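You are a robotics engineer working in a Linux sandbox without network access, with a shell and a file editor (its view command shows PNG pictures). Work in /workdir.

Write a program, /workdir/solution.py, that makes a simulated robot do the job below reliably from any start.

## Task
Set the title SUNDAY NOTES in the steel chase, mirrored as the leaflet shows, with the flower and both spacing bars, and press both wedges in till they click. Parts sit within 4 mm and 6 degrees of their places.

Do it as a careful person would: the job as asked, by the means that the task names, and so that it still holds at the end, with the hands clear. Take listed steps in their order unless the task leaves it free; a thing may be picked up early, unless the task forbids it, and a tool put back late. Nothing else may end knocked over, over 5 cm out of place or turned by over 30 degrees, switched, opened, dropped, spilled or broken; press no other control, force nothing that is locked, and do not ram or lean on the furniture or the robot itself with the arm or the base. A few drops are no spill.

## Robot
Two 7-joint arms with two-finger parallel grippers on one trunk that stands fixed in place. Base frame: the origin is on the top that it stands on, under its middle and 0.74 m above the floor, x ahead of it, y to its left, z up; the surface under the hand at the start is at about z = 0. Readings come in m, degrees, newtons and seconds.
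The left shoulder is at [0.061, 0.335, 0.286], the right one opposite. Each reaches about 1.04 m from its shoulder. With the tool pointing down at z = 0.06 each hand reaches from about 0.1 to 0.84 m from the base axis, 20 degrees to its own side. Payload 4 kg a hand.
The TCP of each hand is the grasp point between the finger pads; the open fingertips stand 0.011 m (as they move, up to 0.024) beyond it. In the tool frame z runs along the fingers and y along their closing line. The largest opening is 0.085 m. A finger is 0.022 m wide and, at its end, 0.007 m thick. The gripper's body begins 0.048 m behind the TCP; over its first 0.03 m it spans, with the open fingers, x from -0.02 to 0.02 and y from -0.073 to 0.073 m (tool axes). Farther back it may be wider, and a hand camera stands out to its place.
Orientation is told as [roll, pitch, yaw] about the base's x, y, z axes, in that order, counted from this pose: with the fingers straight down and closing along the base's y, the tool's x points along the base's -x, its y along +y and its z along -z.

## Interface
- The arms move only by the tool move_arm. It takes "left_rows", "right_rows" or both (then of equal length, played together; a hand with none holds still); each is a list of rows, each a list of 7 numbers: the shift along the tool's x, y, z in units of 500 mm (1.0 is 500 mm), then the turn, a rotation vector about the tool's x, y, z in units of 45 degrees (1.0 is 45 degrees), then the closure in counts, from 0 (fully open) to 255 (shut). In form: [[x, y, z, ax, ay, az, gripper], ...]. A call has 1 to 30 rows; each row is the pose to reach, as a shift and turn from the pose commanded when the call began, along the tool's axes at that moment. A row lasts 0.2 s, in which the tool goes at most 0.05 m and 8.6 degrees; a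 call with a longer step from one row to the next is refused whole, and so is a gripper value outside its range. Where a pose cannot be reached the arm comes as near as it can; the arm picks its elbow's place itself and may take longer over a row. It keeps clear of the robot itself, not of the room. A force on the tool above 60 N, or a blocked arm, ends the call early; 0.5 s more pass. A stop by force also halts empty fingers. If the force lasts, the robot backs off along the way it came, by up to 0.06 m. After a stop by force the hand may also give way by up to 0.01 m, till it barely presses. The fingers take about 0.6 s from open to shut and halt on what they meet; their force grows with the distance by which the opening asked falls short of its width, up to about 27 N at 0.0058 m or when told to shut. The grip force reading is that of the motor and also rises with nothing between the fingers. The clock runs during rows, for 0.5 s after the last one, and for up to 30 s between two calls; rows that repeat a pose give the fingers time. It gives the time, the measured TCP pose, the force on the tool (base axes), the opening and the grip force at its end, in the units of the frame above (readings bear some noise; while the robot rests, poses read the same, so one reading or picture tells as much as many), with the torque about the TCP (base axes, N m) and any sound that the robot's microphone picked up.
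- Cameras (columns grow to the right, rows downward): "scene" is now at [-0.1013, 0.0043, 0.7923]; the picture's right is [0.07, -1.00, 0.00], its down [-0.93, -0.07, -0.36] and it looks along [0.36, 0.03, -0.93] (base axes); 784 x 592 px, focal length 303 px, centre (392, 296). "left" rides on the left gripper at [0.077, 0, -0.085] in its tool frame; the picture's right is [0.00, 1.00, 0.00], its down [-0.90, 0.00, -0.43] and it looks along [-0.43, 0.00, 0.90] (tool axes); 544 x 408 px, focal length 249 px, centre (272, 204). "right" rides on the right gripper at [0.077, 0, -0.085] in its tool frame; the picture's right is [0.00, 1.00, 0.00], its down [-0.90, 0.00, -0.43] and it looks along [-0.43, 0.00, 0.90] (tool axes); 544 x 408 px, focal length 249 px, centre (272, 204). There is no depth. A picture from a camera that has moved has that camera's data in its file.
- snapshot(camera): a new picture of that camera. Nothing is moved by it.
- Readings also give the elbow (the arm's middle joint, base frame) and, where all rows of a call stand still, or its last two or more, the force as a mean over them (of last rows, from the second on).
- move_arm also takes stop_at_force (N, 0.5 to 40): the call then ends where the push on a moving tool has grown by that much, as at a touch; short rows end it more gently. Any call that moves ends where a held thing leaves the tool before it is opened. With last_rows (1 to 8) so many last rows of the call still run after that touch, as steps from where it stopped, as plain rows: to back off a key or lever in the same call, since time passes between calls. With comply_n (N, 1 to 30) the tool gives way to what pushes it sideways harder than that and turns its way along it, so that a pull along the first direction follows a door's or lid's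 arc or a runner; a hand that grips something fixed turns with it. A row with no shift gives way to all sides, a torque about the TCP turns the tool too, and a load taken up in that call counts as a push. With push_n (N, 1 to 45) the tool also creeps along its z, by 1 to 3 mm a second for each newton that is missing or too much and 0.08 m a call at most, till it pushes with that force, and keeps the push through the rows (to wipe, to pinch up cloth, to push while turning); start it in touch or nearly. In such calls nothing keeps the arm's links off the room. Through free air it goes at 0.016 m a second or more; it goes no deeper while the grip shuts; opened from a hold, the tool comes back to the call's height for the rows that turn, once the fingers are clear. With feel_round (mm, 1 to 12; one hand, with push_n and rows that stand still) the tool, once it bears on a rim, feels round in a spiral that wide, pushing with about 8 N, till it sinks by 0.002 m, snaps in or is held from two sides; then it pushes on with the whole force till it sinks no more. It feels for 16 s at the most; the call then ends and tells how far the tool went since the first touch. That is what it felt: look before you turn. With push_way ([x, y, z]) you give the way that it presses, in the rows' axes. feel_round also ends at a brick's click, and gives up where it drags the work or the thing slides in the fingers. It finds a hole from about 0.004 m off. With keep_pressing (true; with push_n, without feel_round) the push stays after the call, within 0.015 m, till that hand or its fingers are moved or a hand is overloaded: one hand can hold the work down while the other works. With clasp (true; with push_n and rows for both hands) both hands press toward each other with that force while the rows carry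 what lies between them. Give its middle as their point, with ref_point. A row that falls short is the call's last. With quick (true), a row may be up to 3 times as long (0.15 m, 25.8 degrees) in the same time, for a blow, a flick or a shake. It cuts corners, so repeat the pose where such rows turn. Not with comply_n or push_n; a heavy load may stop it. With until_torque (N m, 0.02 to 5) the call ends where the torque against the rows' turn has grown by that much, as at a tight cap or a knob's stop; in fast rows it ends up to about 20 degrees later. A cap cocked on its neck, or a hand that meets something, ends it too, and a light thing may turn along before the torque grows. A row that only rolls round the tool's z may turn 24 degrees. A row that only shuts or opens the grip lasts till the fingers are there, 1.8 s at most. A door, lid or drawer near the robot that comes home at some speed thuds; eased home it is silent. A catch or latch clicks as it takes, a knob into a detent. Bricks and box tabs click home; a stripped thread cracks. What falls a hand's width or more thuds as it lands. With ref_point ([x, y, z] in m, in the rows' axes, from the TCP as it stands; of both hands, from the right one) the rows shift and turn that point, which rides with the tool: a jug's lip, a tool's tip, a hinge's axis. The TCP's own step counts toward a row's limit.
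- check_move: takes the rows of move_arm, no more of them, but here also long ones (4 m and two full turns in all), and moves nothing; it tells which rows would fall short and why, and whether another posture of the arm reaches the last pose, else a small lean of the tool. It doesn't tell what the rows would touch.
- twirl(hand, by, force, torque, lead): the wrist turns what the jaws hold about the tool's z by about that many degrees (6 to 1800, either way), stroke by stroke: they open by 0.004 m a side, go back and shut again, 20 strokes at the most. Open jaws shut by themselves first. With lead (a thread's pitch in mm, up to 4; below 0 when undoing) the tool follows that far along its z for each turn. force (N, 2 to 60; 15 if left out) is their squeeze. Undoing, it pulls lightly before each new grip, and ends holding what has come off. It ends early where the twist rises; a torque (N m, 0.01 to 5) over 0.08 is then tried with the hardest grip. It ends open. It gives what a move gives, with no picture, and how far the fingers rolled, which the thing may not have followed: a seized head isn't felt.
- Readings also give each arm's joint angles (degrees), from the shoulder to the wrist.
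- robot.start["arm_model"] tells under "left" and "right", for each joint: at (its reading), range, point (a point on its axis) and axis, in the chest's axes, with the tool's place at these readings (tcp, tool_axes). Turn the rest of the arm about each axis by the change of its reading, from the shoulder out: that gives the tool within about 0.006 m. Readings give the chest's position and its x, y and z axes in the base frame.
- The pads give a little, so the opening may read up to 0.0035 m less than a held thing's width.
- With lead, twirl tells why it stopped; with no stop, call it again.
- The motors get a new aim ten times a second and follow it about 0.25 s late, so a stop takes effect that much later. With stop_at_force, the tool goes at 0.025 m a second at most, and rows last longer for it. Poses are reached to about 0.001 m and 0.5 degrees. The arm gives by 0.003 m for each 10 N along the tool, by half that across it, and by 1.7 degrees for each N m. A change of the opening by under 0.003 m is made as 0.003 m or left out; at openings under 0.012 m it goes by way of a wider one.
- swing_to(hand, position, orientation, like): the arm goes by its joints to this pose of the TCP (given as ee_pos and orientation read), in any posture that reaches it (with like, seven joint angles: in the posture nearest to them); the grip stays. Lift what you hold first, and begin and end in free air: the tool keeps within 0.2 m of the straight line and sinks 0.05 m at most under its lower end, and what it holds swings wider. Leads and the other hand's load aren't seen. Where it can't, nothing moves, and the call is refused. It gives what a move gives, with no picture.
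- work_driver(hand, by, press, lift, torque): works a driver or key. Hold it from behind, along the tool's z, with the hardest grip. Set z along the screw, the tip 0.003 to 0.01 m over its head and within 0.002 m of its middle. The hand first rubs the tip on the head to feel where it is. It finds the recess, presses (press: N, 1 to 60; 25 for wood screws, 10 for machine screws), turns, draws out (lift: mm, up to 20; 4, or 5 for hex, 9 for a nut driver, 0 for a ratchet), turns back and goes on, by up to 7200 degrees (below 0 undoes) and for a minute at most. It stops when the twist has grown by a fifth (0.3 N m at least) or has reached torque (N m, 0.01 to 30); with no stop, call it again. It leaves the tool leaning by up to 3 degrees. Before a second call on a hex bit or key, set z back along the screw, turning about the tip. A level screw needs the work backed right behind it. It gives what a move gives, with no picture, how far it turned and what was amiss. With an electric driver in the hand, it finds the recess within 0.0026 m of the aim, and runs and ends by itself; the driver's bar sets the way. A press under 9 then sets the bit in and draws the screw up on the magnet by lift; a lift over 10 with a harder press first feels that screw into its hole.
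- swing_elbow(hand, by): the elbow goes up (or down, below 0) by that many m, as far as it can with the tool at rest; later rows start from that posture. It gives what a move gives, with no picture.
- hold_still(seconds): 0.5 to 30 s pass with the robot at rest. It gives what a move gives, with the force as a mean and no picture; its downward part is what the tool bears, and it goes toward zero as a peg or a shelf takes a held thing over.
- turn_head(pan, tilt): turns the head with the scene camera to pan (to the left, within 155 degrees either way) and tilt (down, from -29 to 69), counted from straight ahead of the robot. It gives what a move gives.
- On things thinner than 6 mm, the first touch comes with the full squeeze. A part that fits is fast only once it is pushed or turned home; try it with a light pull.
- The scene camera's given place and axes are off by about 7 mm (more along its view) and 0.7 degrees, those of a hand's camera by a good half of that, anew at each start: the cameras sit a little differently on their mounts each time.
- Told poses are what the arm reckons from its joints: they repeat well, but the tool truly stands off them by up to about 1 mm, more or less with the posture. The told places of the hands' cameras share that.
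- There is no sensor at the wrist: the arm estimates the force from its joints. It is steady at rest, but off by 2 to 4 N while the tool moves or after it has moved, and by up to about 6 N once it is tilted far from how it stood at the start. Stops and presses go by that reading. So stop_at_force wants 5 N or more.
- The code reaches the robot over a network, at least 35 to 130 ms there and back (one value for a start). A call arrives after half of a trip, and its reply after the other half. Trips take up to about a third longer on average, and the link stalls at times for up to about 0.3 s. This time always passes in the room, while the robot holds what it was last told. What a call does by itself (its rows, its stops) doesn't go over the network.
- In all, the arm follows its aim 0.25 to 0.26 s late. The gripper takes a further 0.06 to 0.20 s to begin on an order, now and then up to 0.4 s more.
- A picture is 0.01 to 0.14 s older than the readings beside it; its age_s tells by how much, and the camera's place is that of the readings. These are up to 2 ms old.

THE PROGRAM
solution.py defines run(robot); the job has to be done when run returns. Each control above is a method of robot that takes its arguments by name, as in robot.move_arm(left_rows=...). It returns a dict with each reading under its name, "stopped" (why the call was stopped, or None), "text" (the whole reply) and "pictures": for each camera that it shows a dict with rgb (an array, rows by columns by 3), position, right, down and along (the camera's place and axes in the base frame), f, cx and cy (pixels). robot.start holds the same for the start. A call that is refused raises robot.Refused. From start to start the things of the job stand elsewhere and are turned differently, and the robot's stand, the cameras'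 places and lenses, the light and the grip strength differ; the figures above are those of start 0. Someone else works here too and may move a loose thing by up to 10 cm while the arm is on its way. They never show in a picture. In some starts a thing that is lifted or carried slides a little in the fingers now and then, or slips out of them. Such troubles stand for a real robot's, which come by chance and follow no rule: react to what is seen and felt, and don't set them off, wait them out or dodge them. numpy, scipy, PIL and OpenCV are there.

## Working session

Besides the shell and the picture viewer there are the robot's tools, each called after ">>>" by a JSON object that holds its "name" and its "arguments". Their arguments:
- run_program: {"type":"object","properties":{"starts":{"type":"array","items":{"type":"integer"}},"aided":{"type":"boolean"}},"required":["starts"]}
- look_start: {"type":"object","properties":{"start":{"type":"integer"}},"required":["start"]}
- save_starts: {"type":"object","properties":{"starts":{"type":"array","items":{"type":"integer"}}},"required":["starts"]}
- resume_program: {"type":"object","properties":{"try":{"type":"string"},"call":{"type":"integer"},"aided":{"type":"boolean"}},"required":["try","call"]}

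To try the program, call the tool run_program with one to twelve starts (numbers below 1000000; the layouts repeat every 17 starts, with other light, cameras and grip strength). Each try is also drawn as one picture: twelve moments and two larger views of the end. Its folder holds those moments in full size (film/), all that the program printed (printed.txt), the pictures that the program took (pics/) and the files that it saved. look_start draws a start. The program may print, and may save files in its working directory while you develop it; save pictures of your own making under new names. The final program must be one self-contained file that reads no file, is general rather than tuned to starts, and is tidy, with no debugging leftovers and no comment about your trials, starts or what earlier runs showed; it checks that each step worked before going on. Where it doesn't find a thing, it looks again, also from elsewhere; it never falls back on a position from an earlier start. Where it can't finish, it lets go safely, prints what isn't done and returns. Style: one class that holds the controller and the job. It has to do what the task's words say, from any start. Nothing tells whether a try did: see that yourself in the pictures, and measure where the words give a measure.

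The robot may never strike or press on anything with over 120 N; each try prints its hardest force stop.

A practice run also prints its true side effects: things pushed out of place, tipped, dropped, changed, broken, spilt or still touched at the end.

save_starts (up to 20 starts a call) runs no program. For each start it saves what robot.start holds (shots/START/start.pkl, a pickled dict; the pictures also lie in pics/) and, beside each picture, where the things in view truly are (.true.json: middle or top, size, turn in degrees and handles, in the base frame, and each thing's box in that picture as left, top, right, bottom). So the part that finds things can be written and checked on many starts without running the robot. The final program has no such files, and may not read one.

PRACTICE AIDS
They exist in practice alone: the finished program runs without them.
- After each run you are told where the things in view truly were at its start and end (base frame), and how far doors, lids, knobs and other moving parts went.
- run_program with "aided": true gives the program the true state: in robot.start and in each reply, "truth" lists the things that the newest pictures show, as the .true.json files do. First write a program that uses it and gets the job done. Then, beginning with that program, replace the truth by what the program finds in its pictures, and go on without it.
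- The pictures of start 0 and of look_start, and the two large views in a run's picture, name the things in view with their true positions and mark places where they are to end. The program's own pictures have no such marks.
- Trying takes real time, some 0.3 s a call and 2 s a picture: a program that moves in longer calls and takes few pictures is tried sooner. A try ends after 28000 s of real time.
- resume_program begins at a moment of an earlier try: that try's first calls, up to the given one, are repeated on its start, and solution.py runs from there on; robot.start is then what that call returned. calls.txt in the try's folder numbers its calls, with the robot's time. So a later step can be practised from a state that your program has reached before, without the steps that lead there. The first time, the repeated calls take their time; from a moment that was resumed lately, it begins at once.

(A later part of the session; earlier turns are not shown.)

```bash
cd /workdir; mkdir -p dev; cat > dev/view.py <<'E'
import pickle, numpy as np, cv2, json
from PIL import Image
ims=[]
for s in range(17):
    d=pickle.load(open(f'shots/{s}/start.pkl','rb'))
    im=d['pictures']['scene']['rgb']
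    ims.append(im[30:400,100:684])
for k in range(3):
    sub=ims[k*6:k*6+6]
    while len(sub)<6: sub.append(np.zeros_like(ims[0]))
    g=np.vstack([np.hstack(sub[i*3:i*3+3]) for i in range(2)])
    Image.fromarray(g).save(f'dev/scenes{k}.png')
for s in range(17):
    t=json.load(open(f'shots/{s}/pics/000_scene.true.json'))
    d=pickle.load(open(f'shots/{s}/start.pkl','rb'))
    print('start',s,len(t['things']), d['left_ee_pos'], d['right_ee_pos'], d['left_orientation'], d['right_orientation'], d['chest position'], d['head pan, tilt'], d['pictures']['scene']['position'], d['pictures']['scene']['f'], d['pictures']['left']['f'],d['pictures']['right']['f'])
    for x in t['things']:
        print('   ',x['name'],x['centre'],x['size'],x['yaw'],x['tilt'],x['foot_top_z'], {k:v for k,v in x.items() if k not in ('name','centre','size','yaw','tilt','foot_top_z','box')})
E
python3 dev/view.py
```

```text
start 0 16 [0.4441, 0.1223, 0.2786] [0.4701, -0.2733, 0.3254] [0.1, -0.1, 0.0] [0.0, 0.0, 0.0] [-0.0001, -0.0001, 0.2858] [4.2, 68.8] [-0.1013  0.0043  0.7923] 302.7 249.1 249.1
    letter s block [0.333, -0.353, 0.009] [0.019, 0.032, 0.023] 76.0 90 [0.0, 0.019] {}
    letter u block [0.505, 0.194, 0.012] [0.023, 0.032, 0.023] -69.0 0 [0.0, 0.023] {}
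    letter n block [0.365, -0.081, 0.012] [0.025, 0.032, 0.023] -123.0 0 [0.0, 0.023] {}
    letter d block [0.448, 0.206, 0.012] [0.022, 0.032, 0.023] 96.0 0 [0.0, 0.023] {}
    letter a block [0.17, 0.143, 0.012] [0.023, 0.032, 0.023] -103.0 0 [0.0, 0.023] {}
    letter y block [0.49, -0.057, 0.012] [0.023, 0.032, 0.023] -158.0 0 [0.0, 0.023] {}
    spacing bar [0.291, 0.188, 0.007] [0.153, 0.018, 0.014] -163.0 0 [0.0, 0.014] {}
    letter n block [0.512, 0.429, 0.012] [0.025, 0.032, 0.023] 119.0 0 [0.0, 0.023] {}
    letter o block [0.115, -0.162, 0.012] [0.023, 0.032, 0.023] 104.0 0 [0.0, 0.023] {}
    letter t block [0.336, -0.196, 0.017] [0.022, 0.032, 0.023] 7.0 0 [0.005, 0.028] {}
    letter e block [0.468, 0.356, 0.012] [0.02, 0.032, 0.023] 88.0 0 [0.0, 0.023] {}
    letter s block [0.331, 0.351, 0.017] [0.019, 0.032, 0.023] -56.0 0 [0.005, 0.028] {}
    flower block [0.256, -0.306, 0.017] [0.026, 0.032, 0.023] 19.0 0 [0.005, 0.028] {}
    spacing bar [0.474, -0.215, 0.007] [0.153, 0.018, 0.014] 132.0 0 [0.0, 0.014] {}
    locking wedge [0.188, 0.016, 0.009] [0.018, 0.03, 0.034] -130.0 90 [0.0, 0.018] {}
    locking wedge [0.517, 0.294, 0.009] [0.018, 0.03, 0.034] 154.0 90 [0.0, 0.018] {}
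start 1 16 [0.5453, 0.3808, 0.28] [0.4392, -0.137, 0.3212] [0.0, -0.1, -0.2] [0.0, -0.1, 0.1] [0.0, 0.0001, 0.2857] [6.9, 61.8] [-0.0921  0.0083  0.8   ] 369.1 249.1 249.1
    letter s block [0.264, -0.196, 0.012] [0.019, 0.032, 0.023] 20.0 0 [0.0, 0.023] {}
    letter u block [0.225, 0.17, 0.012] [0.023, 0.032, 0.023] -74.0 0 [0.0, 0.023] {}
    letter n block [0.144, -0.181, 0.012] [0.025, 0.032, 0.023] -118.0 0 [0.0, 0.023] {}
    letter d block [0.534, 0.401, 0.012] [0.022, 0.032, 0.023] 100.0 0 [0.0, 0.023] {}
    letter a block [0.398, 0.183, 0.012] [0.023, 0.032, 0.023] 122.0 0 [0.0, 0.023] {}
    letter y block [0.274, -0.288, 0.012] [0.023, 0.032, 0.023] -33.0 0 [0.0, 0.023] {}
    spacing bar [0.462, 0.304, 0.007] [0.153, 0.018, 0.014] -133.0 0 [0.0, 0.014] {}
    letter n block [0.149, 0.01, 0.012] [0.025, 0.032, 0.023] 65.0 0 [0.0, 0.023] {}
    letter o block [0.312, -0.077, 0.014] [0.023, 0.032, 0.023] 30.0 7 [0.0, 0.028] {}
    letter t block [0.436, 0.067, 0.012] [0.022, 0.032, 0.023] 9.0 0 [0.0, 0.023] {}
    letter e block [0.325, 0.446, 0.014] [0.02, 0.032, 0.023] -144.0 9 [0.0, 0.029] {}
    letter s block [0.152, 0.244, 0.012] [0.019, 0.032, 0.023] -128.0 0 [0.0, 0.023] {}
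    flower block [0.309, -0.353, 0.012] [0.026, 0.032, 0.023] -7.0 0 [0.0, 0.023] {}
    spacing bar [0.45, -0.049, 0.007] [0.153, 0.018, 0.014] 128.0 0 [0.0, 0.014] {}
    locking wedge [0.41, 0.126, 0.009] [0.018, 0.03, 0.034] -76.0 90 [0.0, 0.018] {}
    locking wedge [0.488, 0.145, 0.009] [0.018, 0.03, 0.034] 40.0 90 [0.0, 0.018] {}
start 2 16 [0.4037, 0.4803, 0.2778] [0.3718, 0.0592, 0.3343] [0.0, -0.1, 0.1] [0.1, 0.0, 0.0] [0.0002, 0.0001, 0.2858] [34.6, 61.0] [-0.1028  0.0394  0.801 ] 345.6 249.1 249.1
    letter s block [0.214, 0.122, 0.017] [0.019, 0.032, 0.023] -32.0 0 [0.005, 0.028] {}
    letter u block [0.25, 0.657, 0.017] [0.023, 0.032, 0.023] -172.0 0 [0.005, 0.028] {}
    letter n block [0.33, -0.041, 0.017] [0.025, 0.032, 0.023] -145.0 0 [0.005, 0.028] {}
    letter d block [0.237, 0.453, 0.015] [0.022, 0.032, 0.023] -126.0 15 [0.0, 0.031] {}
    letter a block [0.36, 0.558, 0.017] [0.023, 0.032, 0.023] -109.0 0 [0.005, 0.028] {}
    letter y block [0.066, 0.134, 0.012] [0.023, 0.032, 0.023] -114.0 0 [0.0, 0.023] {}
    spacing bar [0.016, 0.625, 0.007] [0.153, 0.018, 0.014] -102.0 0 [0.0, 0.014] {}
    letter n block [0.431, 0.582, 0.012] [0.025, 0.032, 0.023] -97.0 0 [0.0, 0.023] {}
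    letter o block [0.185, -0.021, 0.017] [0.023, 0.032, 0.023] 96.0 0 [0.005, 0.028] {}
    letter t block [0.321, 0.14, 0.015] [0.022, 0.032, 0.023] 167.0 11 [0.0, 0.03] {}
    letter e block [0.44, 0.36, 0.012] [0.02, 0.032, 0.023] -94.0 0 [0.0, 0.023] {}
    flower block [0.275, -0.176, 0.012] [0.026, 0.032, 0.023] 25.0 0 [0.0, 0.023] {}
    spacing bar [0.392, 0.077, 0.007] [0.153, 0.018, 0.014] -102.0 0 [0.0, 0.014] {}
    locking wedge [0.38, 0.264, 0.009] [0.018, 0.03, 0.034] 47.0 90 [0.0, 0.018] {}
    locking wedge [0.108, 0.224, 0.009] [0.018, 0.03, 0.034] 127.0 90 [0.0, 0.018] {}
    leaflet [0.592, 0.358, 0.133] [0.42, 0.193, 0.265] -93.0 0 [0.0, 0.265] {}
start 3 16 [0.4545, 0.07, 0.2526] [0.4557, -0.2971, 0.317] [0.0, 0.0, 0.1] [0.0, -0.1, 0.0] [0.0001, -0.0001, 0.2859] [-8.1, 65.2] [-0.0967 -0.0091  0.7962] 395.3 249.1 249.1
    letter s block [0.5, -0.325, 0.012] [0.019, 0.032, 0.023] -124.0 0 [0.0, 0.023] {}
    letter u block [0.168, 0.219, 0.015] [0.023, 0.032, 0.023] 79.0 11 [0.0, 0.03] {}
    letter d block [0.171, 0.114, 0.012] [0.022, 0.032, 0.023] -81.0 0 [0.0, 0.023] {}
    letter a block [0.341, 0.07, 0.012] [0.023, 0.032, 0.023] 69.0 0 [0.0, 0.023] {}
    letter y block [0.289, -0.232, 0.017] [0.023, 0.032, 0.023] -58.0 0 [0.005, 0.028] {}
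    spacing bar [0.454, 0.316, 0.007] [0.153, 0.018, 0.014] 61.0 0 [0.0, 0.014] {}
    letter n block [0.459, -0.005, 0.012] [0.025, 0.032, 0.023] -130.0 0 [0.0, 0.023] {}
    letter o block [0.464, -0.445, 0.012] [0.023, 0.032, 0.023] -134.0 0 [0.0, 0.023] {}
    letter t block [0.327, -0.009, 0.016] [0.022, 0.032, 0.023] -25.0 0 [0.004, 0.027] {}
    letter e block [0.416, 0.054, 0.012] [0.02, 0.032, 0.023] 50.0 0 [0.0, 0.023] {}
    letter s block [0.494, 0.189, 0.012] [0.019, 0.032, 0.023] 41.0 0 [0.0, 0.023] {}
    flower block [0.394, -0.401, 0.015] [0.026, 0.032, 0.023] 99.0 12 [0.0, 0.03] {}
    spacing bar [0.459, -0.142, 0.007] [0.153, 0.018, 0.014] -58.0 0 [0.0, 0.014] {}
    locking wedge [0.442, 0.115, 0.009] [0.018, 0.03, 0.034] 79.0 90 [0.0, 0.018] {}
    locking wedge [0.198, -0.211, 0.009] [0.018, 0.03, 0.034] -103.0 90 [0.0, 0.018] {}
    leaflet [0.641, -0.077, 0.133] [0.42, 0.193, 0.265] -86.0 0 [0.0, 0.265] {}
start 4 16 [0.4654, 0.2808, 0.3035] [0.4436, -0.1247, 0.3132] [-0.1, 0.0, 0.1] [0.0, -0.1, 0.0] [-0.0001, -0.0002, 0.2858] [-3.8, 60.5] [-0.0902 -0.0047  0.8017] 305.3 249.1 249.1
    letter s block [0.04, 0.109, 0.012] [0.019, 0.032, 0.023] 32.0 0 [0.0, 0.023] {}
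    letter u block [0.552, -0.065, 0.012] [0.023, 0.032, 0.023] -77.0 0 [0.0, 0.023] {}
    letter n block [0.204, 0.02, 0.017] [0.025, 0.032, 0.023] -73.0 0 [0.005, 0.028] {}
    letter d block [0.912, 0.028, 0.014] [0.022, 0.032, 0.023] -61.0 9 [0.0, 0.029] {}
    letter a block [0.728, -0.07, 0.012] [0.023, 0.032, 0.023] -80.0 0 [0.0, 0.023] {}
    letter y block [0.186, -0.068, 0.012] [0.023, 0.032, 0.023] 46.0 0 [0.0, 0.023] {}
    spacing bar [0.658, 0.248, 0.007] [0.153, 0.018, 0.014] 170.0 0 [0.0, 0.014] {}
    letter n block [0.813, 0.024, 0.017] [0.025, 0.032, 0.023] -166.0 0 [0.005, 0.028] {}
    letter o block [0.361, -0.12, 0.012] [0.023, 0.032, 0.023] 91.0 0 [0.0, 0.023] {}
    letter t block [0.545, -0.147, 0.012] [0.022, 0.032, 0.023] 17.0 0 [0.0, 0.023] {}
    letter e block [0.745, 0.094, 0.017] [0.02, 0.032, 0.023] -132.0 0 [0.005, 0.028] {}
    letter s block [0.87, -0.111, 0.012] [0.019, 0.032, 0.023] -97.0 0 [0.0, 0.023] {}
    flower block [0.106, 0.025, 0.015] [0.026, 0.032, 0.023] 114.0 9 [0.0, 0.029] {}
    spacing bar [0.359, -0.066, 0.007] [0.153, 0.018, 0.014] 5.0 0 [0.0, 0.014] {}
    locking wedge [0.198, -0.131, 0.009] [0.018, 0.03, 0.034] -134.0 90 [0.0, 0.018] {}
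    locking wedge [0.616, 0.166, 0.009] [0.018, 0.03, 0.034] -36.0 90 [0.0, 0.018] {}
start 5 16 [0.5032, 0.2066, 0.2728] [0.434, -0.1534, 0.263] [0.0, -0.1, 0.0] [-0.1, -0.1, 0.0] [0.0001, -0.0, 0.2858] [5.8, 57.7] [-0.0868  0.0074  0.8053] 355.2 249.1 249.1
    letter s block [0.304, -0.089, 0.012] [0.019, 0.032, 0.023] -135.0 0 [0.0, 0.023] {}
    letter u block [0.911, -0.065, 0.012] [0.023, 0.032, 0.023] 60.0 0 [0.0, 0.023] {}
    letter n block [0.578, 0.047, 0.016] [0.025, 0.032, 0.023] 98.0 0 [0.004, 0.027] {}
    letter d block [0.709, 0.169, 0.012] [0.022, 0.032, 0.023] -137.0 0 [0.0, 0.023] {}
    letter a block [0.646, 0.162, 0.012] [0.023, 0.032, 0.023] 92.0 0 [0.0, 0.023] {}
    letter y block [0.503, -0.093, 0.012] [0.023, 0.032, 0.023] 108.0 0 [0.0, 0.023] {}
    spacing bar [0.907, -0.127, 0.007] [0.153, 0.018, 0.014] -174.0 0 [0.0, 0.014] {}
    letter n block [0.727, 0.292, 0.012] [0.025, 0.032, 0.023] -43.0 0 [0.0, 0.023] {}
    letter o block [0.451, -0.08, 0.012] [0.023, 0.032, 0.023] -161.0 0 [0.0, 0.023] {}
    letter t block [0.436, 0.236, 0.012] [0.022, 0.032, 0.023] 148.0 0 [0.0, 0.023] {}
    letter e block [0.893, 0.021, 0.017] [0.02, 0.032, 0.023] 109.0 0 [0.005, 0.028] {}
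    letter s block [1.016, 0.064, 0.012] [0.019, 0.032, 0.023] 89.0 0 [0.0, 0.023] {}
    flower block [0.248, 0.12, 0.017] [0.026, 0.032, 0.023] 37.0 0 [0.005, 0.028] {}
    spacing bar [0.163, -0.073, 0.007] [0.153, 0.018, 0.014] 58.0 0 [0.0, 0.014] {}
    locking wedge [0.366, -0.143, 0.009] [0.018, 0.03, 0.034] 128.0 90 [0.0, 0.018] {}
    locking wedge [0.65, -0.083, 0.009] [0.018, 0.03, 0.034] 99.0 90 [0.0, 0.018] {}
start 6 16 [0.3671, 0.5083, 0.343] [0.3729, 0.0525, 0.2706] [0.0, 0.0, 0.1] [0.1, 0.0, 0.0] [0.0, 0.0, 0.2856] [9.5, 61.5] [-0.0922  0.0113  0.8004] 344.5 249.1 249.1
    letter s block [0.137, 0.055, 0.012] [0.019, 0.032, 0.023] -140.0 0 [0.0, 0.023] {}
    letter u block [0.194, 0.253, 0.012] [0.023, 0.032, 0.023] 152.0 0 [0.0, 0.023] {}
    letter n block [0.169, -0.21, 0.012] [0.025, 0.032, 0.023] -96.0 0 [0.0, 0.023] {}
    letter d block [0.2, 0.484, 0.011] [0.022, 0.032, 0.023] 177.0 90 [0.0, 0.022] {}
    letter y block [0.58, -0.149, 0.012] [0.023, 0.032, 0.023] 9.0 0 [0.0, 0.023] {}
    spacing bar [0.52, 0.448, 0.007] [0.153, 0.018, 0.014] -129.0 0 [0.0, 0.014] {}
    letter n block [0.262, 0.358, 0.017] [0.025, 0.032, 0.023] 108.0 0 [0.005, 0.028] {}
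    letter o block [0.318, -0.135, 0.017] [0.023, 0.032, 0.023] -45.0 0 [0.005, 0.028] {}
    letter t block [0.136, 0.123, 0.012] [0.022, 0.032, 0.023] 155.0 0 [0.0, 0.023] {}
    letter e block [0.299, 0.159, 0.016] [0.02, 0.032, 0.023] 113.0 0 [0.004, 0.027] {}
    letter s block [0.186, 0.317, 0.012] [0.019, 0.032, 0.023] 63.0 0 [0.0, 0.023] {}
    flower block [0.152, -0.125, 0.012] [0.026, 0.032, 0.023] -64.0 0 [0.0, 0.023] {}
    spacing bar [0.433, -0.254, 0.007] [0.153, 0.018, 0.014] -114.0 0 [0.0, 0.014] {}
    locking wedge [0.429, 0.101, 0.009] [0.018, 0.03, 0.034] -176.0 90 [0.0, 0.018] {}
    locking wedge [0.405, 0.212, 0.009] [0.018, 0.03, 0.034] 96.0 90 [0.0, 0.018] {}
    leaflet [0.609, 0.116, 0.133] [0.42, 0.193, 0.265] -103.0 0 [0.0, 0.265] {}
start 7 16 [0.4165, 0.1947, 0.2801] [0.4391, -0.1356, 0.2515] [0.0, -0.1, 0.0] [0.0, 0.0, 0.0] [0.0, -0.0001, 0.2857] [1.5, 59.6] [-0.0888  0.0018  0.8028] 381.2 249.1 249.1
    letter s block [0.215, -0.091, 0.012] [0.019, 0.032, 0.023] 85.0 0 [0.0, 0.023] {}
    letter u block [0.484, -0.053, 0.012] [0.023, 0.032, 0.023] -82.0 0 [0.0, 0.023] {}
    letter n block [0.038, 0.13, 0.012] [0.025, 0.032, 0.023] 36.0 0 [0.0, 0.023] {}
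    letter d block [0.712, 0.233, 0.012] [0.022, 0.032, 0.023] 7.0 0 [0.0, 0.023] {}
    letter a block [0.944, 0.031, 0.012] [0.023, 0.032, 0.023] 152.0 0 [0.0, 0.023] {}
    letter y block [0.221, -0.143, 0.012] [0.023, 0.032, 0.023] -95.0 0 [0.0, 0.023] {}
    spacing bar [0.843, -0.178, 0.007] [0.153, 0.018, 0.014] -61.0 0 [0.0, 0.014] {}
    letter n block [0.668, -0.085, 0.015] [0.025, 0.032, 0.023] -148.0 11 [0.0, 0.03] {}
    letter o block [0.101, -0.071, 0.012] [0.023, 0.032, 0.023] -64.0 0 [0.0, 0.023] {}
    letter t block [0.537, 0.022, 0.016] [0.022, 0.032, 0.023] 37.0 0 [0.004, 0.027] {}
    letter e block [0.719, 0.083, 0.017] [0.02, 0.032, 0.023] 111.0 0 [0.005, 0.028] {}
    letter s block [0.776, 0.046, 0.017] [0.019, 0.032, 0.023] 112.0 0 [0.005, 0.028] {}
    flower block [0.252, 0.207, 0.012] [0.026, 0.032, 0.023] -111.0 0 [0.0, 0.023] {}
    spacing bar [0.374, -0.067, 0.007] [0.153, 0.018, 0.014] 72.0 0 [0.0, 0.014] {}
    locking wedge [0.567, -0.097, 0.009] [0.018, 0.03, 0.034] -56.0 90 [0.0, 0.018] {}
    locking wedge [0.471, 0.21, 0.009] [0.018, 0.03, 0.034] 122.0 90 [0.0, 0.018] {}
start 8 16 [0.3998, 0.4837, 0.3237] [0.3764, 0.0011, 0.3077] [0.0, 0.0, 0.1] [0.0, 0.0, 0.0] [0.0001, -0.0002, 0.2857] [7.4, 61.9] [-0.0923  0.0088  0.8   ] 312.4 249.1 249.1
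    letter s block [0.164, -0.047, 0.012] [0.019, 0.032, 0.023] 82.0 0 [0.0, 0.023] {}
    letter u block [0.429, 0.102, 0.012] [0.023, 0.032, 0.023] 83.0 0 [0.0, 0.023] {}
    letter n block [0.25, 0.004, 0.016] [0.025, 0.032, 0.023] -22.0 0 [0.004, 0.027] {}
    letter d block [0.223, 0.487, 0.015] [0.022, 0.032, 0.023] -77.0 19 [0.0, 0.03] {}
    letter a block [0.325, 0.176, 0.012] [0.023, 0.032, 0.023] -96.0 0 [0.0, 0.023] {}
    letter y block [0.464, -0.067, 0.012] [0.023, 0.032, 0.023] -25.0 0 [0.0, 0.023] {}
    spacing bar [0.525, 0.368, 0.007] [0.153, 0.018, 0.014] 125.0 0 [0.0, 0.014] {}
    letter n block [0.312, 0.279, 0.015] [0.025, 0.032, 0.023] -136.0 11 [0.0, 0.03] {}
    letter o block [0.403, -0.105, 0.012] [0.023, 0.032, 0.023] 42.0 0 [0.0, 0.023] {}
    letter t block [0.387, -0.049, 0.012] [0.022, 0.032, 0.023] -28.0 0 [0.0, 0.023] {}
    letter e block [0.423, 0.173, 0.012] [0.02, 0.032, 0.023] -133.0 0 [0.0, 0.023] {}
    letter s block [0.161, 0.326, 0.015] [0.019, 0.032, 0.023] 168.0 22 [0.0, 0.03] {}
    flower block [0.101, -0.115, 0.012] [0.026, 0.032, 0.023] -137.0 0 [0.0, 0.023] {}
    spacing bar [0.449, -0.256, 0.007] [0.153, 0.018, 0.014] 114.0 0 [0.0, 0.014] {}
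    locking wedge [0.371, 0.038, 0.009] [0.018, 0.03, 0.034] 18.0 90 [0.0, 0.018] {}
    locking wedge [0.103, 0.065, 0.009] [0.018, 0.03, 0.034] 41.0 90 [0.0, 0.018] {}
start 9 16 [0.4331, 0.155, 0.3032] [0.4703, -0.2726, 0.3082] [0.0, -0.1, 0.1] [0.0, 0.0, 0.0] [0.0, 0.0001, 0.2858] [-6.1, 61.6] [-0.0917 -0.0073  0.8004] 319.8 249.1 249.1
    letter s block [0.238, -0.361, 0.017] [0.019, 0.032, 0.023] 5.0 0 [0.005, 0.028] {}
    letter u block [0.305, -0.041, 0.016] [0.023, 0.032, 0.023] 49.0 0 [0.004, 0.027] {}
    letter n block [0.229, -0.189, 0.012] [0.025, 0.032, 0.023] -111.0 0 [0.0, 0.023] {}
    letter d block [0.196, 0.051, 0.012] [0.022, 0.032, 0.023] -126.0 0 [0.0, 0.023] {}
    letter a block [0.297, 0.156, 0.017] [0.023, 0.032, 0.023] 99.0 0 [0.005, 0.028] {}
    letter y block [0.445, -0.19, 0.012] [0.023, 0.032, 0.023] 90.0 0 [0.0, 0.023] {}
    spacing bar [0.239, 0.366, 0.007] [0.153, 0.018, 0.014] -167.0 0 [0.0, 0.014] {}
    letter n block [0.476, 0.257, 0.012] [0.025, 0.032, 0.023] -86.0 0 [0.0, 0.023] {}
    letter o block [0.496, -0.052, 0.012] [0.023, 0.032, 0.023] 13.0 0 [0.0, 0.023] {}
    letter t block [0.408, -0.09, 0.012] [0.022, 0.032, 0.023] -4.0 0 [0.0, 0.023] {}
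    letter e block [0.44, -0.031, 0.012] [0.02, 0.032, 0.023] -126.0 0 [0.0, 0.023] {}
    letter s block [0.176, -0.106, 0.012] [0.019, 0.032, 0.023] -13.0 0 [0.0, 0.023] {}
    flower block [0.497, -0.231, 0.012] [0.026, 0.032, 0.023] -59.0 0 [0.0, 0.023] {}
    spacing bar [0.539, -0.33, 0.007] [0.153, 0.018, 0.014] 135.0 0 [0.0, 0.014] {}
    locking wedge [0.114, 0.0, 0.009] [0.018, 0.03, 0.034] 26.0 90 [0.0, 0.018] {}
    locking wedge [0.452, 0.078, 0.009] [0.018, 0.03, 0.034] 179.0 90 [0.0, 0.018] {}
start 10 16 [0.4754, 0.2631, 0.2954] [0.4437, -0.121, 0.277] [-0.1, 0.1, 0.1] [0.0, 0.0, 0.0] [-0.0, 0.0001, 0.2858] [4.9, 62.3] [-0.0926  0.0058  0.7995] 341.9 249.1 249.1
    letter s block [0.149, -0.142, 0.012] [0.019, 0.032, 0.023] -26.0 0 [0.0, 0.023] {}
    letter u block [0.118, 0.257, 0.012] [0.023, 0.032, 0.023] 32.0 0 [0.0, 0.023] {}
    letter n block [0.174, 0.077, 0.012] [0.025, 0.032, 0.023] -8.0 0 [0.0, 0.023] {}
    letter d block [0.476, 0.138, 0.012] [0.022, 0.032, 0.023] 57.0 0 [0.0, 0.023] {}
    letter a block [0.39, 0.379, 0.016] [0.023, 0.032, 0.023] 138.0 14 [0.0, 0.032] {}
    letter y block [0.432, -0.136, 0.012] [0.023, 0.032, 0.023] -82.0 0 [0.0, 0.023] {}
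    spacing bar [0.416, 0.245, 0.007] [0.153, 0.018, 0.014] -87.0 0 [0.0, 0.014] {}
    letter n block [0.423, 0.102, 0.012] [0.025, 0.032, 0.023] 173.0 0 [0.0, 0.023] {}
    letter o block [0.293, -0.335, 0.017] [0.023, 0.032, 0.023] -89.0 0 [0.005, 0.028] {}
    letter t block [0.5, -0.138, 0.012] [0.022, 0.032, 0.023] -66.0 0 [0.0, 0.023] {}
    letter e block [0.32, 0.357, 0.017] [0.02, 0.032, 0.023] 127.0 0 [0.005, 0.028] {}
    letter s block [0.354, -0.118, 0.012] [0.019, 0.032, 0.023] 36.0 0 [0.0, 0.023] {}
    flower block [0.173, -0.015, 0.012] [0.026, 0.032, 0.023] 84.0 0 [0.0, 0.023] {}
    spacing bar [0.521, -0.267, 0.007] [0.153, 0.018, 0.014] 140.0 0 [0.0, 0.014] {}
    locking wedge [0.519, 0.277, 0.009] [0.018, 0.03, 0.034] -144.0 90 [0.0, 0.018] {}
    locking wedge [0.444, 0.019, 0.009] [0.018, 0.03, 0.034] -18.0 90 [0.0, 0.018] {}
start 11 16 [0.3903, 0.5353, 0.3129] [0.3761, 0.0153, 0.3337] [0.0, 0.0, 0.0] [0.0, 0.0, 0.0] [0.0002, -0.0002, 0.2859] [20.7, 66.7] [-0.1021  0.0219  0.7945] 330.5 249.1 249.1
    letter s block [0.479, -0.058, 0.012] [0.019, 0.032, 0.023] 136.0 0 [0.0, 0.023] {}
    letter u block [0.083, 0.205, 0.012] [0.023, 0.032, 0.023] -23.0 0 [0.0, 0.023] {}
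    letter n block [0.026, -0.162, 0.012] [0.025, 0.032, 0.023] -42.0 0 [0.0, 0.023] {}
    letter d block [0.306, 0.424, 0.017] [0.022, 0.032, 0.023] 113.0 0 [0.005, 0.028] {}
    letter a block [0.213, 0.38, 0.017] [0.023, 0.032, 0.023] 5.0 0 [0.005, 0.028] {}
    letter y block [0.189, -0.034, 0.017] [0.023, 0.032, 0.023] 87.0 0 [0.005, 0.028] {}
    spacing bar [0.26, 0.291, 0.007] [0.153, 0.018, 0.014] 178.0 0 [0.0, 0.014] {}
    letter n block [0.403, 0.503, 0.012] [0.025, 0.032, 0.023] -47.0 0 [0.0, 0.023] {}
    letter o block [0.139, 0.025, 0.012] [0.023, 0.032, 0.023] 28.0 0 [0.0, 0.023] {}
    letter t block [0.24, 0.11, 0.016] [0.022, 0.032, 0.023] 167.0 0 [0.004, 0.027] {}
    letter s block [0.119, 0.141, 0.012] [0.019, 0.032, 0.023] 104.0 0 [0.0, 0.023] {}
    flower block [0.403, -0.026, 0.012] [0.026, 0.032, 0.023] 2.0 0 [0.0, 0.023] {}
    spacing bar [0.33, -0.304, 0.007] [0.153, 0.018, 0.014] -9.0 0 [0.0, 0.014] {}
    locking wedge [0.385, -0.166, 0.009] [0.018, 0.03, 0.034] 31.0 90 [0.0, 0.018] {}
    locking wedge [0.076, 0.089, 0.009] [0.018, 0.03, 0.034] 9.0 90 [0.0, 0.018] {}
    type board [0.255, 0.425, 0.003] [0.21, 0.16, 0.005] -90.0 0 [0.0, 0.005] {}
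start 12 16 [0.461, 0.288, 0.2698] [0.4473, -0.106, 0.2963] [0.0, 0.0, 0.1] [0.0, 0.0, 0.0] [0.0, 0.0, 0.2858] [2.8, 60.7] [-0.0903  0.0034  0.8014] 385.4 249.1 249.1
    letter s block [0.582, -0.215, 0.012] [0.019, 0.032, 0.023] 176.0 0 [0.0, 0.023] {}
    letter u block [0.405, 0.13, 0.012] [0.023, 0.032, 0.023] 110.0 0 [0.0, 0.023] {}
    letter n block [0.182, -0.341, 0.012] [0.025, 0.032, 0.023] -177.0 0 [0.0, 0.023] {}
    letter d block [0.188, 0.056, 0.012] [0.022, 0.032, 0.023] 139.0 0 [0.0, 0.023] {}
    letter a block [0.453, 0.297, 0.012] [0.023, 0.032, 0.023] 167.0 0 [0.0, 0.023] {}
    letter y block [0.133, -0.221, 0.012] [0.023, 0.032, 0.023] 165.0 0 [0.0, 0.023] {}
    spacing bar [0.317, 0.495, 0.007] [0.153, 0.018, 0.014] -59.0 0 [0.0, 0.014] {}
    letter n block [0.273, 0.255, 0.017] [0.025, 0.032, 0.023] 66.0 0 [0.005, 0.028] {}
    letter o block [0.302, -0.402, 0.012] [0.023, 0.032, 0.023] -174.0 0 [0.0, 0.023] {}
    letter t block [0.194, -0.039, 0.012] [0.022, 0.032, 0.023] -37.0 0 [0.0, 0.023] {}
    letter e block [0.316, 0.105, 0.016] [0.02, 0.032, 0.023] 131.0 0 [0.004, 0.027] {}
    letter s block [0.46, 0.196, 0.012] [0.019, 0.032, 0.023] -153.0 0 [0.0, 0.023] {}
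    flower block [0.381, -0.178, 0.017] [0.026, 0.032, 0.023] 136.0 0 [0.005, 0.028] {}
    spacing bar [0.423, -0.024, 0.007] [0.153, 0.018, 0.014] 123.0 0 [0.0, 0.014] {}
    locking wedge [0.485, 0.086, 0.009] [0.018, 0.03, 0.034] -171.0 90 [0.0, 0.018] {}
    locking wedge [0.349, 0.195, 0.009] [0.018, 0.03, 0.034] -176.0 90 [0.0, 0.018] {}
start 13 16 [0.402, 0.2218, 0.3316] [0.4359, -0.1468, 0.2819] [0.0, 0.0, -0.2] [0.0, 0.0, -0.1] [0.0, 0.0002, 0.2859] [10.9, 63.0] [-0.0944  0.0126  0.7986] 292.5 249.1 249.1
    letter s block [0.497, 0.116, 0.012] [0.019, 0.032, 0.023] 99.0 0 [0.0, 0.023] {}
    letter u block [0.136, 0.181, 0.012] [0.023, 0.032, 0.023] 37.0 0 [0.0, 0.023] {}
    letter n block [0.198, 0.178, 0.012] [0.025, 0.032, 0.023] 81.0 0 [0.0, 0.023] {}
    letter d block [0.454, 0.279, 0.012] [0.022, 0.032, 0.023] -62.0 0 [0.0, 0.023] {}
    letter a block [0.408, 0.21, 0.012] [0.023, 0.032, 0.023] 75.0 0 [0.0, 0.023] {}
    letter y block [0.11, 0.04, 0.012] [0.023, 0.032, 0.023] -57.0 0 [0.0, 0.023] {}
    spacing bar [0.434, 0.414, 0.007] [0.153, 0.018, 0.014] -95.0 0 [0.0, 0.014] {}
    letter n block [0.226, 0.52, 0.017] [0.025, 0.032, 0.023] -110.0 0 [0.005, 0.028] {}
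    letter o block [0.166, 0.098, 0.012] [0.023, 0.032, 0.023] 46.0 0 [0.0, 0.023] {}
    letter t block [0.527, -0.125, 0.012] [0.022, 0.032, 0.023] -139.0 0 [0.0, 0.023] {}
    letter s block [0.512, 0.416, 0.012] [0.019, 0.032, 0.023] 120.0 0 [0.0, 0.023] {}
    flower block [0.399, -0.296, 0.012] [0.026, 0.032, 0.023] -107.0 0 [0.0, 0.023] {}
    spacing bar [0.437, -0.115, 0.007] [0.153, 0.018, 0.014] -90.0 0 [0.0, 0.014] {}
    locking wedge [0.485, 0.193, 0.009] [0.018, 0.03, 0.034] -62.0 90 [0.0, 0.018] {}
    locking wedge [0.481, 0.0, 0.009] [0.018, 0.03, 0.034] -84.0 90 [0.0, 0.018] {}
    type board [0.305, -0.125, 0.003] [0.21, 0.16, 0.005] -90.0 0 [0.0, 0.005] {}
start 14 16 [0.4536, 0.2998, 0.334] [0.4356, -0.1476, 0.3373] [0.0, -0.1, 0.1] [0.0, 0.0, 0.0] [0.0, 0.0, 0.2856] [15.7, 55.5] [-0.0867  0.0206  0.8081] 393.9 249.1 249.1
    letter s block [0.548, -0.07, 0.012] [0.019, 0.032, 0.023] -100.0 0 [0.0, 0.023] {}
    letter u block [0.687, 0.239, 0.012] [0.023, 0.032, 0.023] 116.0 0 [0.0, 0.023] {}
    letter n block [0.466, 0.001, 0.012] [0.025, 0.032, 0.023] 1.0 0 [0.0, 0.023] {}
    letter d block [0.652, -0.064, 0.012] [0.022, 0.032, 0.023] -75.0 0 [0.0, 0.023] {}
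    letter a block [0.617, -0.137, 0.012] [0.023, 0.032, 0.023] 26.0 0 [0.0, 0.023] {}
    letter y block [0.637, 0.048, 0.016] [0.023, 0.032, 0.023] -19.0 0 [0.004, 0.027] {}
    spacing bar [0.841, 0.291, 0.007] [0.153, 0.018, 0.014] 132.0 0 [0.0, 0.014] {}
    letter n block [0.964, -0.136, 0.012] [0.025, 0.032, 0.023] -29.0 0 [0.0, 0.023] {}
    letter o block [0.533, -0.15, 0.012] [0.023, 0.032, 0.023] 26.0 0 [0.0, 0.023] {}
    letter t block [0.618, 0.171, 0.012] [0.022, 0.032, 0.023] -82.0 0 [0.0, 0.023] {}
    letter e block [0.579, 0.042, 0.016] [0.02, 0.032, 0.023] 29.0 0 [0.004, 0.027] {}
    letter s block [0.819, -0.201, 0.012] [0.019, 0.032, 0.023] 68.0 0 [0.0, 0.023] {}
    flower block [0.224, 0.219, 0.012] [0.026, 0.032, 0.023] 14.0 0 [0.0, 0.023] {}
    spacing bar [0.34, -0.103, 0.007] [0.153, 0.018, 0.014] 35.0 0 [0.0, 0.014] {}
    locking wedge [0.455, -0.081, 0.009] [0.018, 0.03, 0.034] -91.0 90 [0.0, 0.018] {}
    locking wedge [0.713, -0.026, 0.009] [0.018, 0.03, 0.034] 151.0 90 [0.0, 0.018] {}
start 15 16 [0.5363, 0.0881, 0.3261] [0.4296, -0.3328, 0.2958] [0.0, 0.0, 0.0] [0.4, -0.1, -0.1] [0.0001, 0.0, 0.2858] [-24.3, 66.8] [-0.1038 -0.0255  0.7944] 296.7 249.1 249.1
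    letter s block [0.505, -0.277, 0.012] [0.019, 0.032, 0.023] 177.0 0 [0.0, 0.023] {}
    letter u block [0.242, 0.219, 0.017] [0.023, 0.032, 0.023] 102.0 0 [0.005, 0.028] {}
    letter n block [0.334, -0.365, 0.017] [0.025, 0.032, 0.023] 107.0 0 [0.005, 0.028] {}
    letter d block [0.175, 0.223, 0.017] [0.022, 0.032, 0.023] -67.0 0 [0.005, 0.028] {}
    letter a block [0.223, 0.141, 0.017] [0.023, 0.032, 0.023] 39.0 0 [0.005, 0.028] {}
    letter y block [0.415, 0.041, 0.012] [0.023, 0.032, 0.023] 104.0 0 [0.0, 0.023] {}
    spacing bar [0.413, 0.203, 0.007] [0.153, 0.018, 0.014] -93.0 0 [0.0, 0.014] {}
    letter n block [0.481, 0.198, 0.012] [0.025, 0.032, 0.023] -33.0 0 [0.0, 0.023] {}
    letter o block [0.217, -0.35, 0.015] [0.023, 0.032, 0.023] 105.0 13 [0.0, 0.031] {}
    letter t block [0.288, -0.163, 0.015] [0.022, 0.032, 0.023] -175.0 21 [0.0, 0.03] {}
    letter e block [0.29, -0.022, 0.016] [0.02, 0.032, 0.023] 6.0 0 [0.004, 0.027] {}
    letter s block [0.461, -0.121, 0.012] [0.019, 0.032, 0.023] -70.0 0 [0.0, 0.023] {}
    flower block [0.381, -0.206, 0.014] [0.026, 0.032, 0.023] 0.0 11 [0.0, 0.029] {}
    spacing bar [0.416, -0.332, 0.007] [0.153, 0.018, 0.014] 87.0 0 [0.0, 0.014] {}
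    locking wedge [0.474, 0.105, 0.009] [0.018, 0.03, 0.034] -132.0 90 [0.0, 0.018] {}
    locking wedge [0.074, -0.188, 0.009] [0.018, 0.03, 0.034] -11.0 90 [0.0, 0.018] {}
start 16 16 [0.4367, 0.5542, 0.3211] [0.3751, 0.0288, 0.2441] [0.0, -0.1, -0.1] [0.1, 0.2, -0.1] [-0.0001, -0.0001, 0.2859] [11.4, 62.1] [-0.0932  0.0135  0.7998] 357.4 249.1 249.1
    letter s block [0.402, -0.26, 0.012] [0.019, 0.032, 0.023] -78.0 0 [0.0, 0.023] {}
    letter u block [0.373, 0.348, 0.017] [0.023, 0.032, 0.023] -49.0 0 [0.005, 0.028] {}
    letter n block [0.48, -0.253, 0.012] [0.025, 0.032, 0.023] -48.0 0 [0.0, 0.023] {}
    letter d block [0.184, 0.243, 0.012] [0.022, 0.032, 0.023] -2.0 0 [0.0, 0.023] {}
    letter a block [0.155, 0.305, 0.012] [0.023, 0.032, 0.023] -126.0 0 [0.0, 0.023] {}
    letter y block [0.402, -0.014, 0.012] [0.023, 0.032, 0.023] 11.0 0 [0.0, 0.023] {}
    spacing bar [0.509, 0.433, 0.007] [0.153, 0.018, 0.014] 90.0 0 [0.0, 0.014] {}
    letter n block [0.335, 0.511, 0.017] [0.025, 0.032, 0.023] -102.0 0 [0.005, 0.028] {}
    letter o block [0.462, 0.093, 0.012] [0.023, 0.032, 0.023] 14.0 0 [0.0, 0.023] {}
    letter t block [0.3, 0.177, 0.016] [0.022, 0.032, 0.023] -21.0 0 [0.004, 0.027] {}
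    letter e block [0.402, 0.149, 0.012] [0.02, 0.032, 0.023] -7.0 0 [0.0, 0.023] {}
    flower block [0.144, -0.005, 0.017] [0.026, 0.032, 0.023] -55.0 0 [0.005, 0.028] {}
    spacing bar [0.509, -0.144, 0.007] [0.153, 0.018, 0.014] -7.0 0 [0.0, 0.014] {}
    locking wedge [0.47, 0.168, 0.009] [0.018, 0.03, 0.034] 146.0 90 [0.0, 0.018] {}
    locking wedge [0.466, 0.278, 0.009] [0.018, 0.03, 0.034] -15.0 90 [0.0, 0.018] {}
    leaflet [0.641, 0.149, 0.133] [0.42, 0.193, 0.265] -89.0 0 [0.0, 0.265] {}
```

View /workdir/dev/scenes0.png

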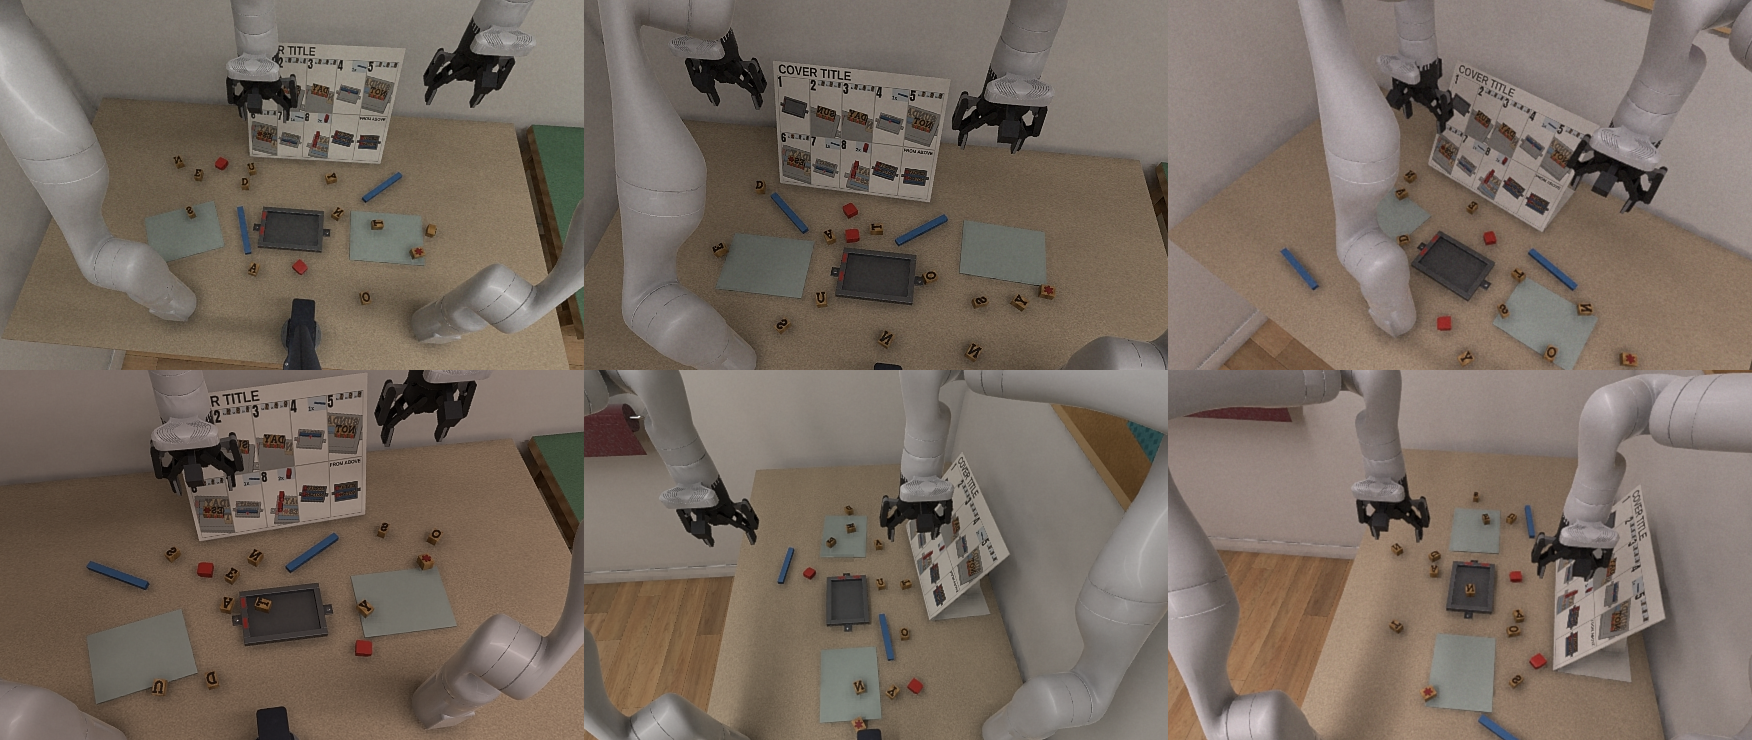

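View /workdir/dev/scenes1.png

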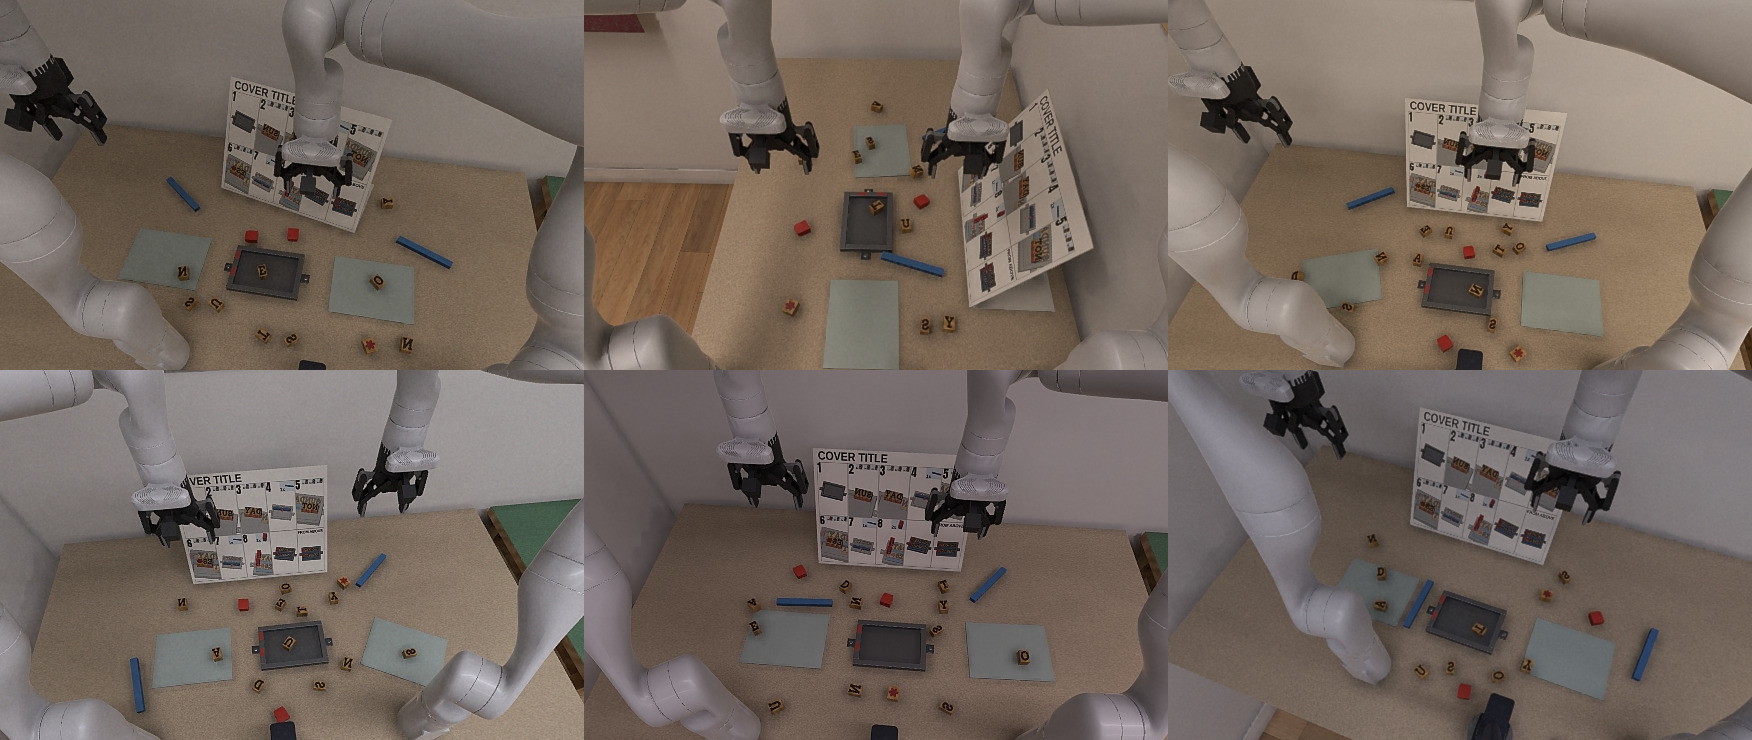

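View /workdir/dev/scenes2.png

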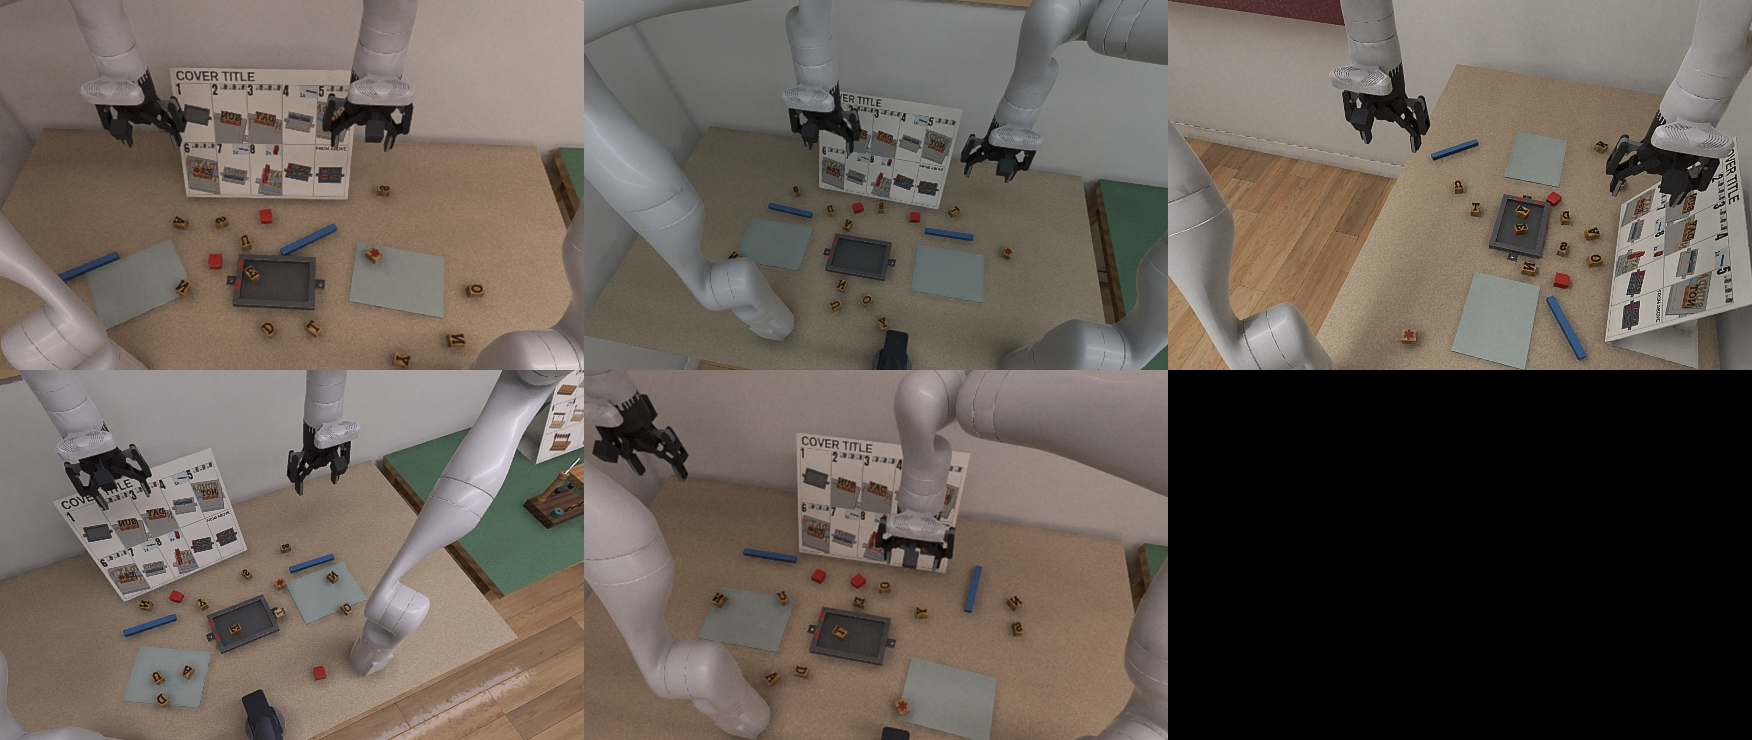

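>>> {"name": "look_start", "arguments": {"start": 1}}

```text
time_s: 0.0
left_ee_pos: [0.5453, 0.3808, 0.28]
left_orientation: [0.0, -0.1, -0.2]
left_force: [0.0, 0.0, 0.0]
left_torque: [0.0, 0.0, 0.0]
left_grip_width: 0.0853
left_gripper_force: 0.0
left_joint angles: [25.9, 32.2, 54.9, 79.6, -26.2, 81.3, -151.2]
left_elbow: [0.269, 0.2381, 0.6389]
right_ee_pos: [0.4392, -0.137, 0.3212]
right_orientation: [0.0, -0.1, 0.1]
right_force: [0.0, 0.0, 0.0]
right_torque: [0.0, 0.0, 0.0]
right_grip_width: 0.0853
right_gripper_force: 0.1
right_joint angles: [-1.8, 20.8, -41.4, 83.8, 13.8, 80.5, 140.1]
right_elbow: [0.205, -0.3419, 0.6811]
chest position: [0.0, 0.0001, 0.2857]
chest axes: [[1.0, 0.0, 0.0], [0.0, 1.0, 0.0], [0.0, 0.0, 1.0]]
head pan, tilt: [6.9, 61.8]
pictures: runs/002_start1/pics/000_scene.png, runs/002_start1/pics/000_right.png, runs/002_start1/pics/000_left.png
```

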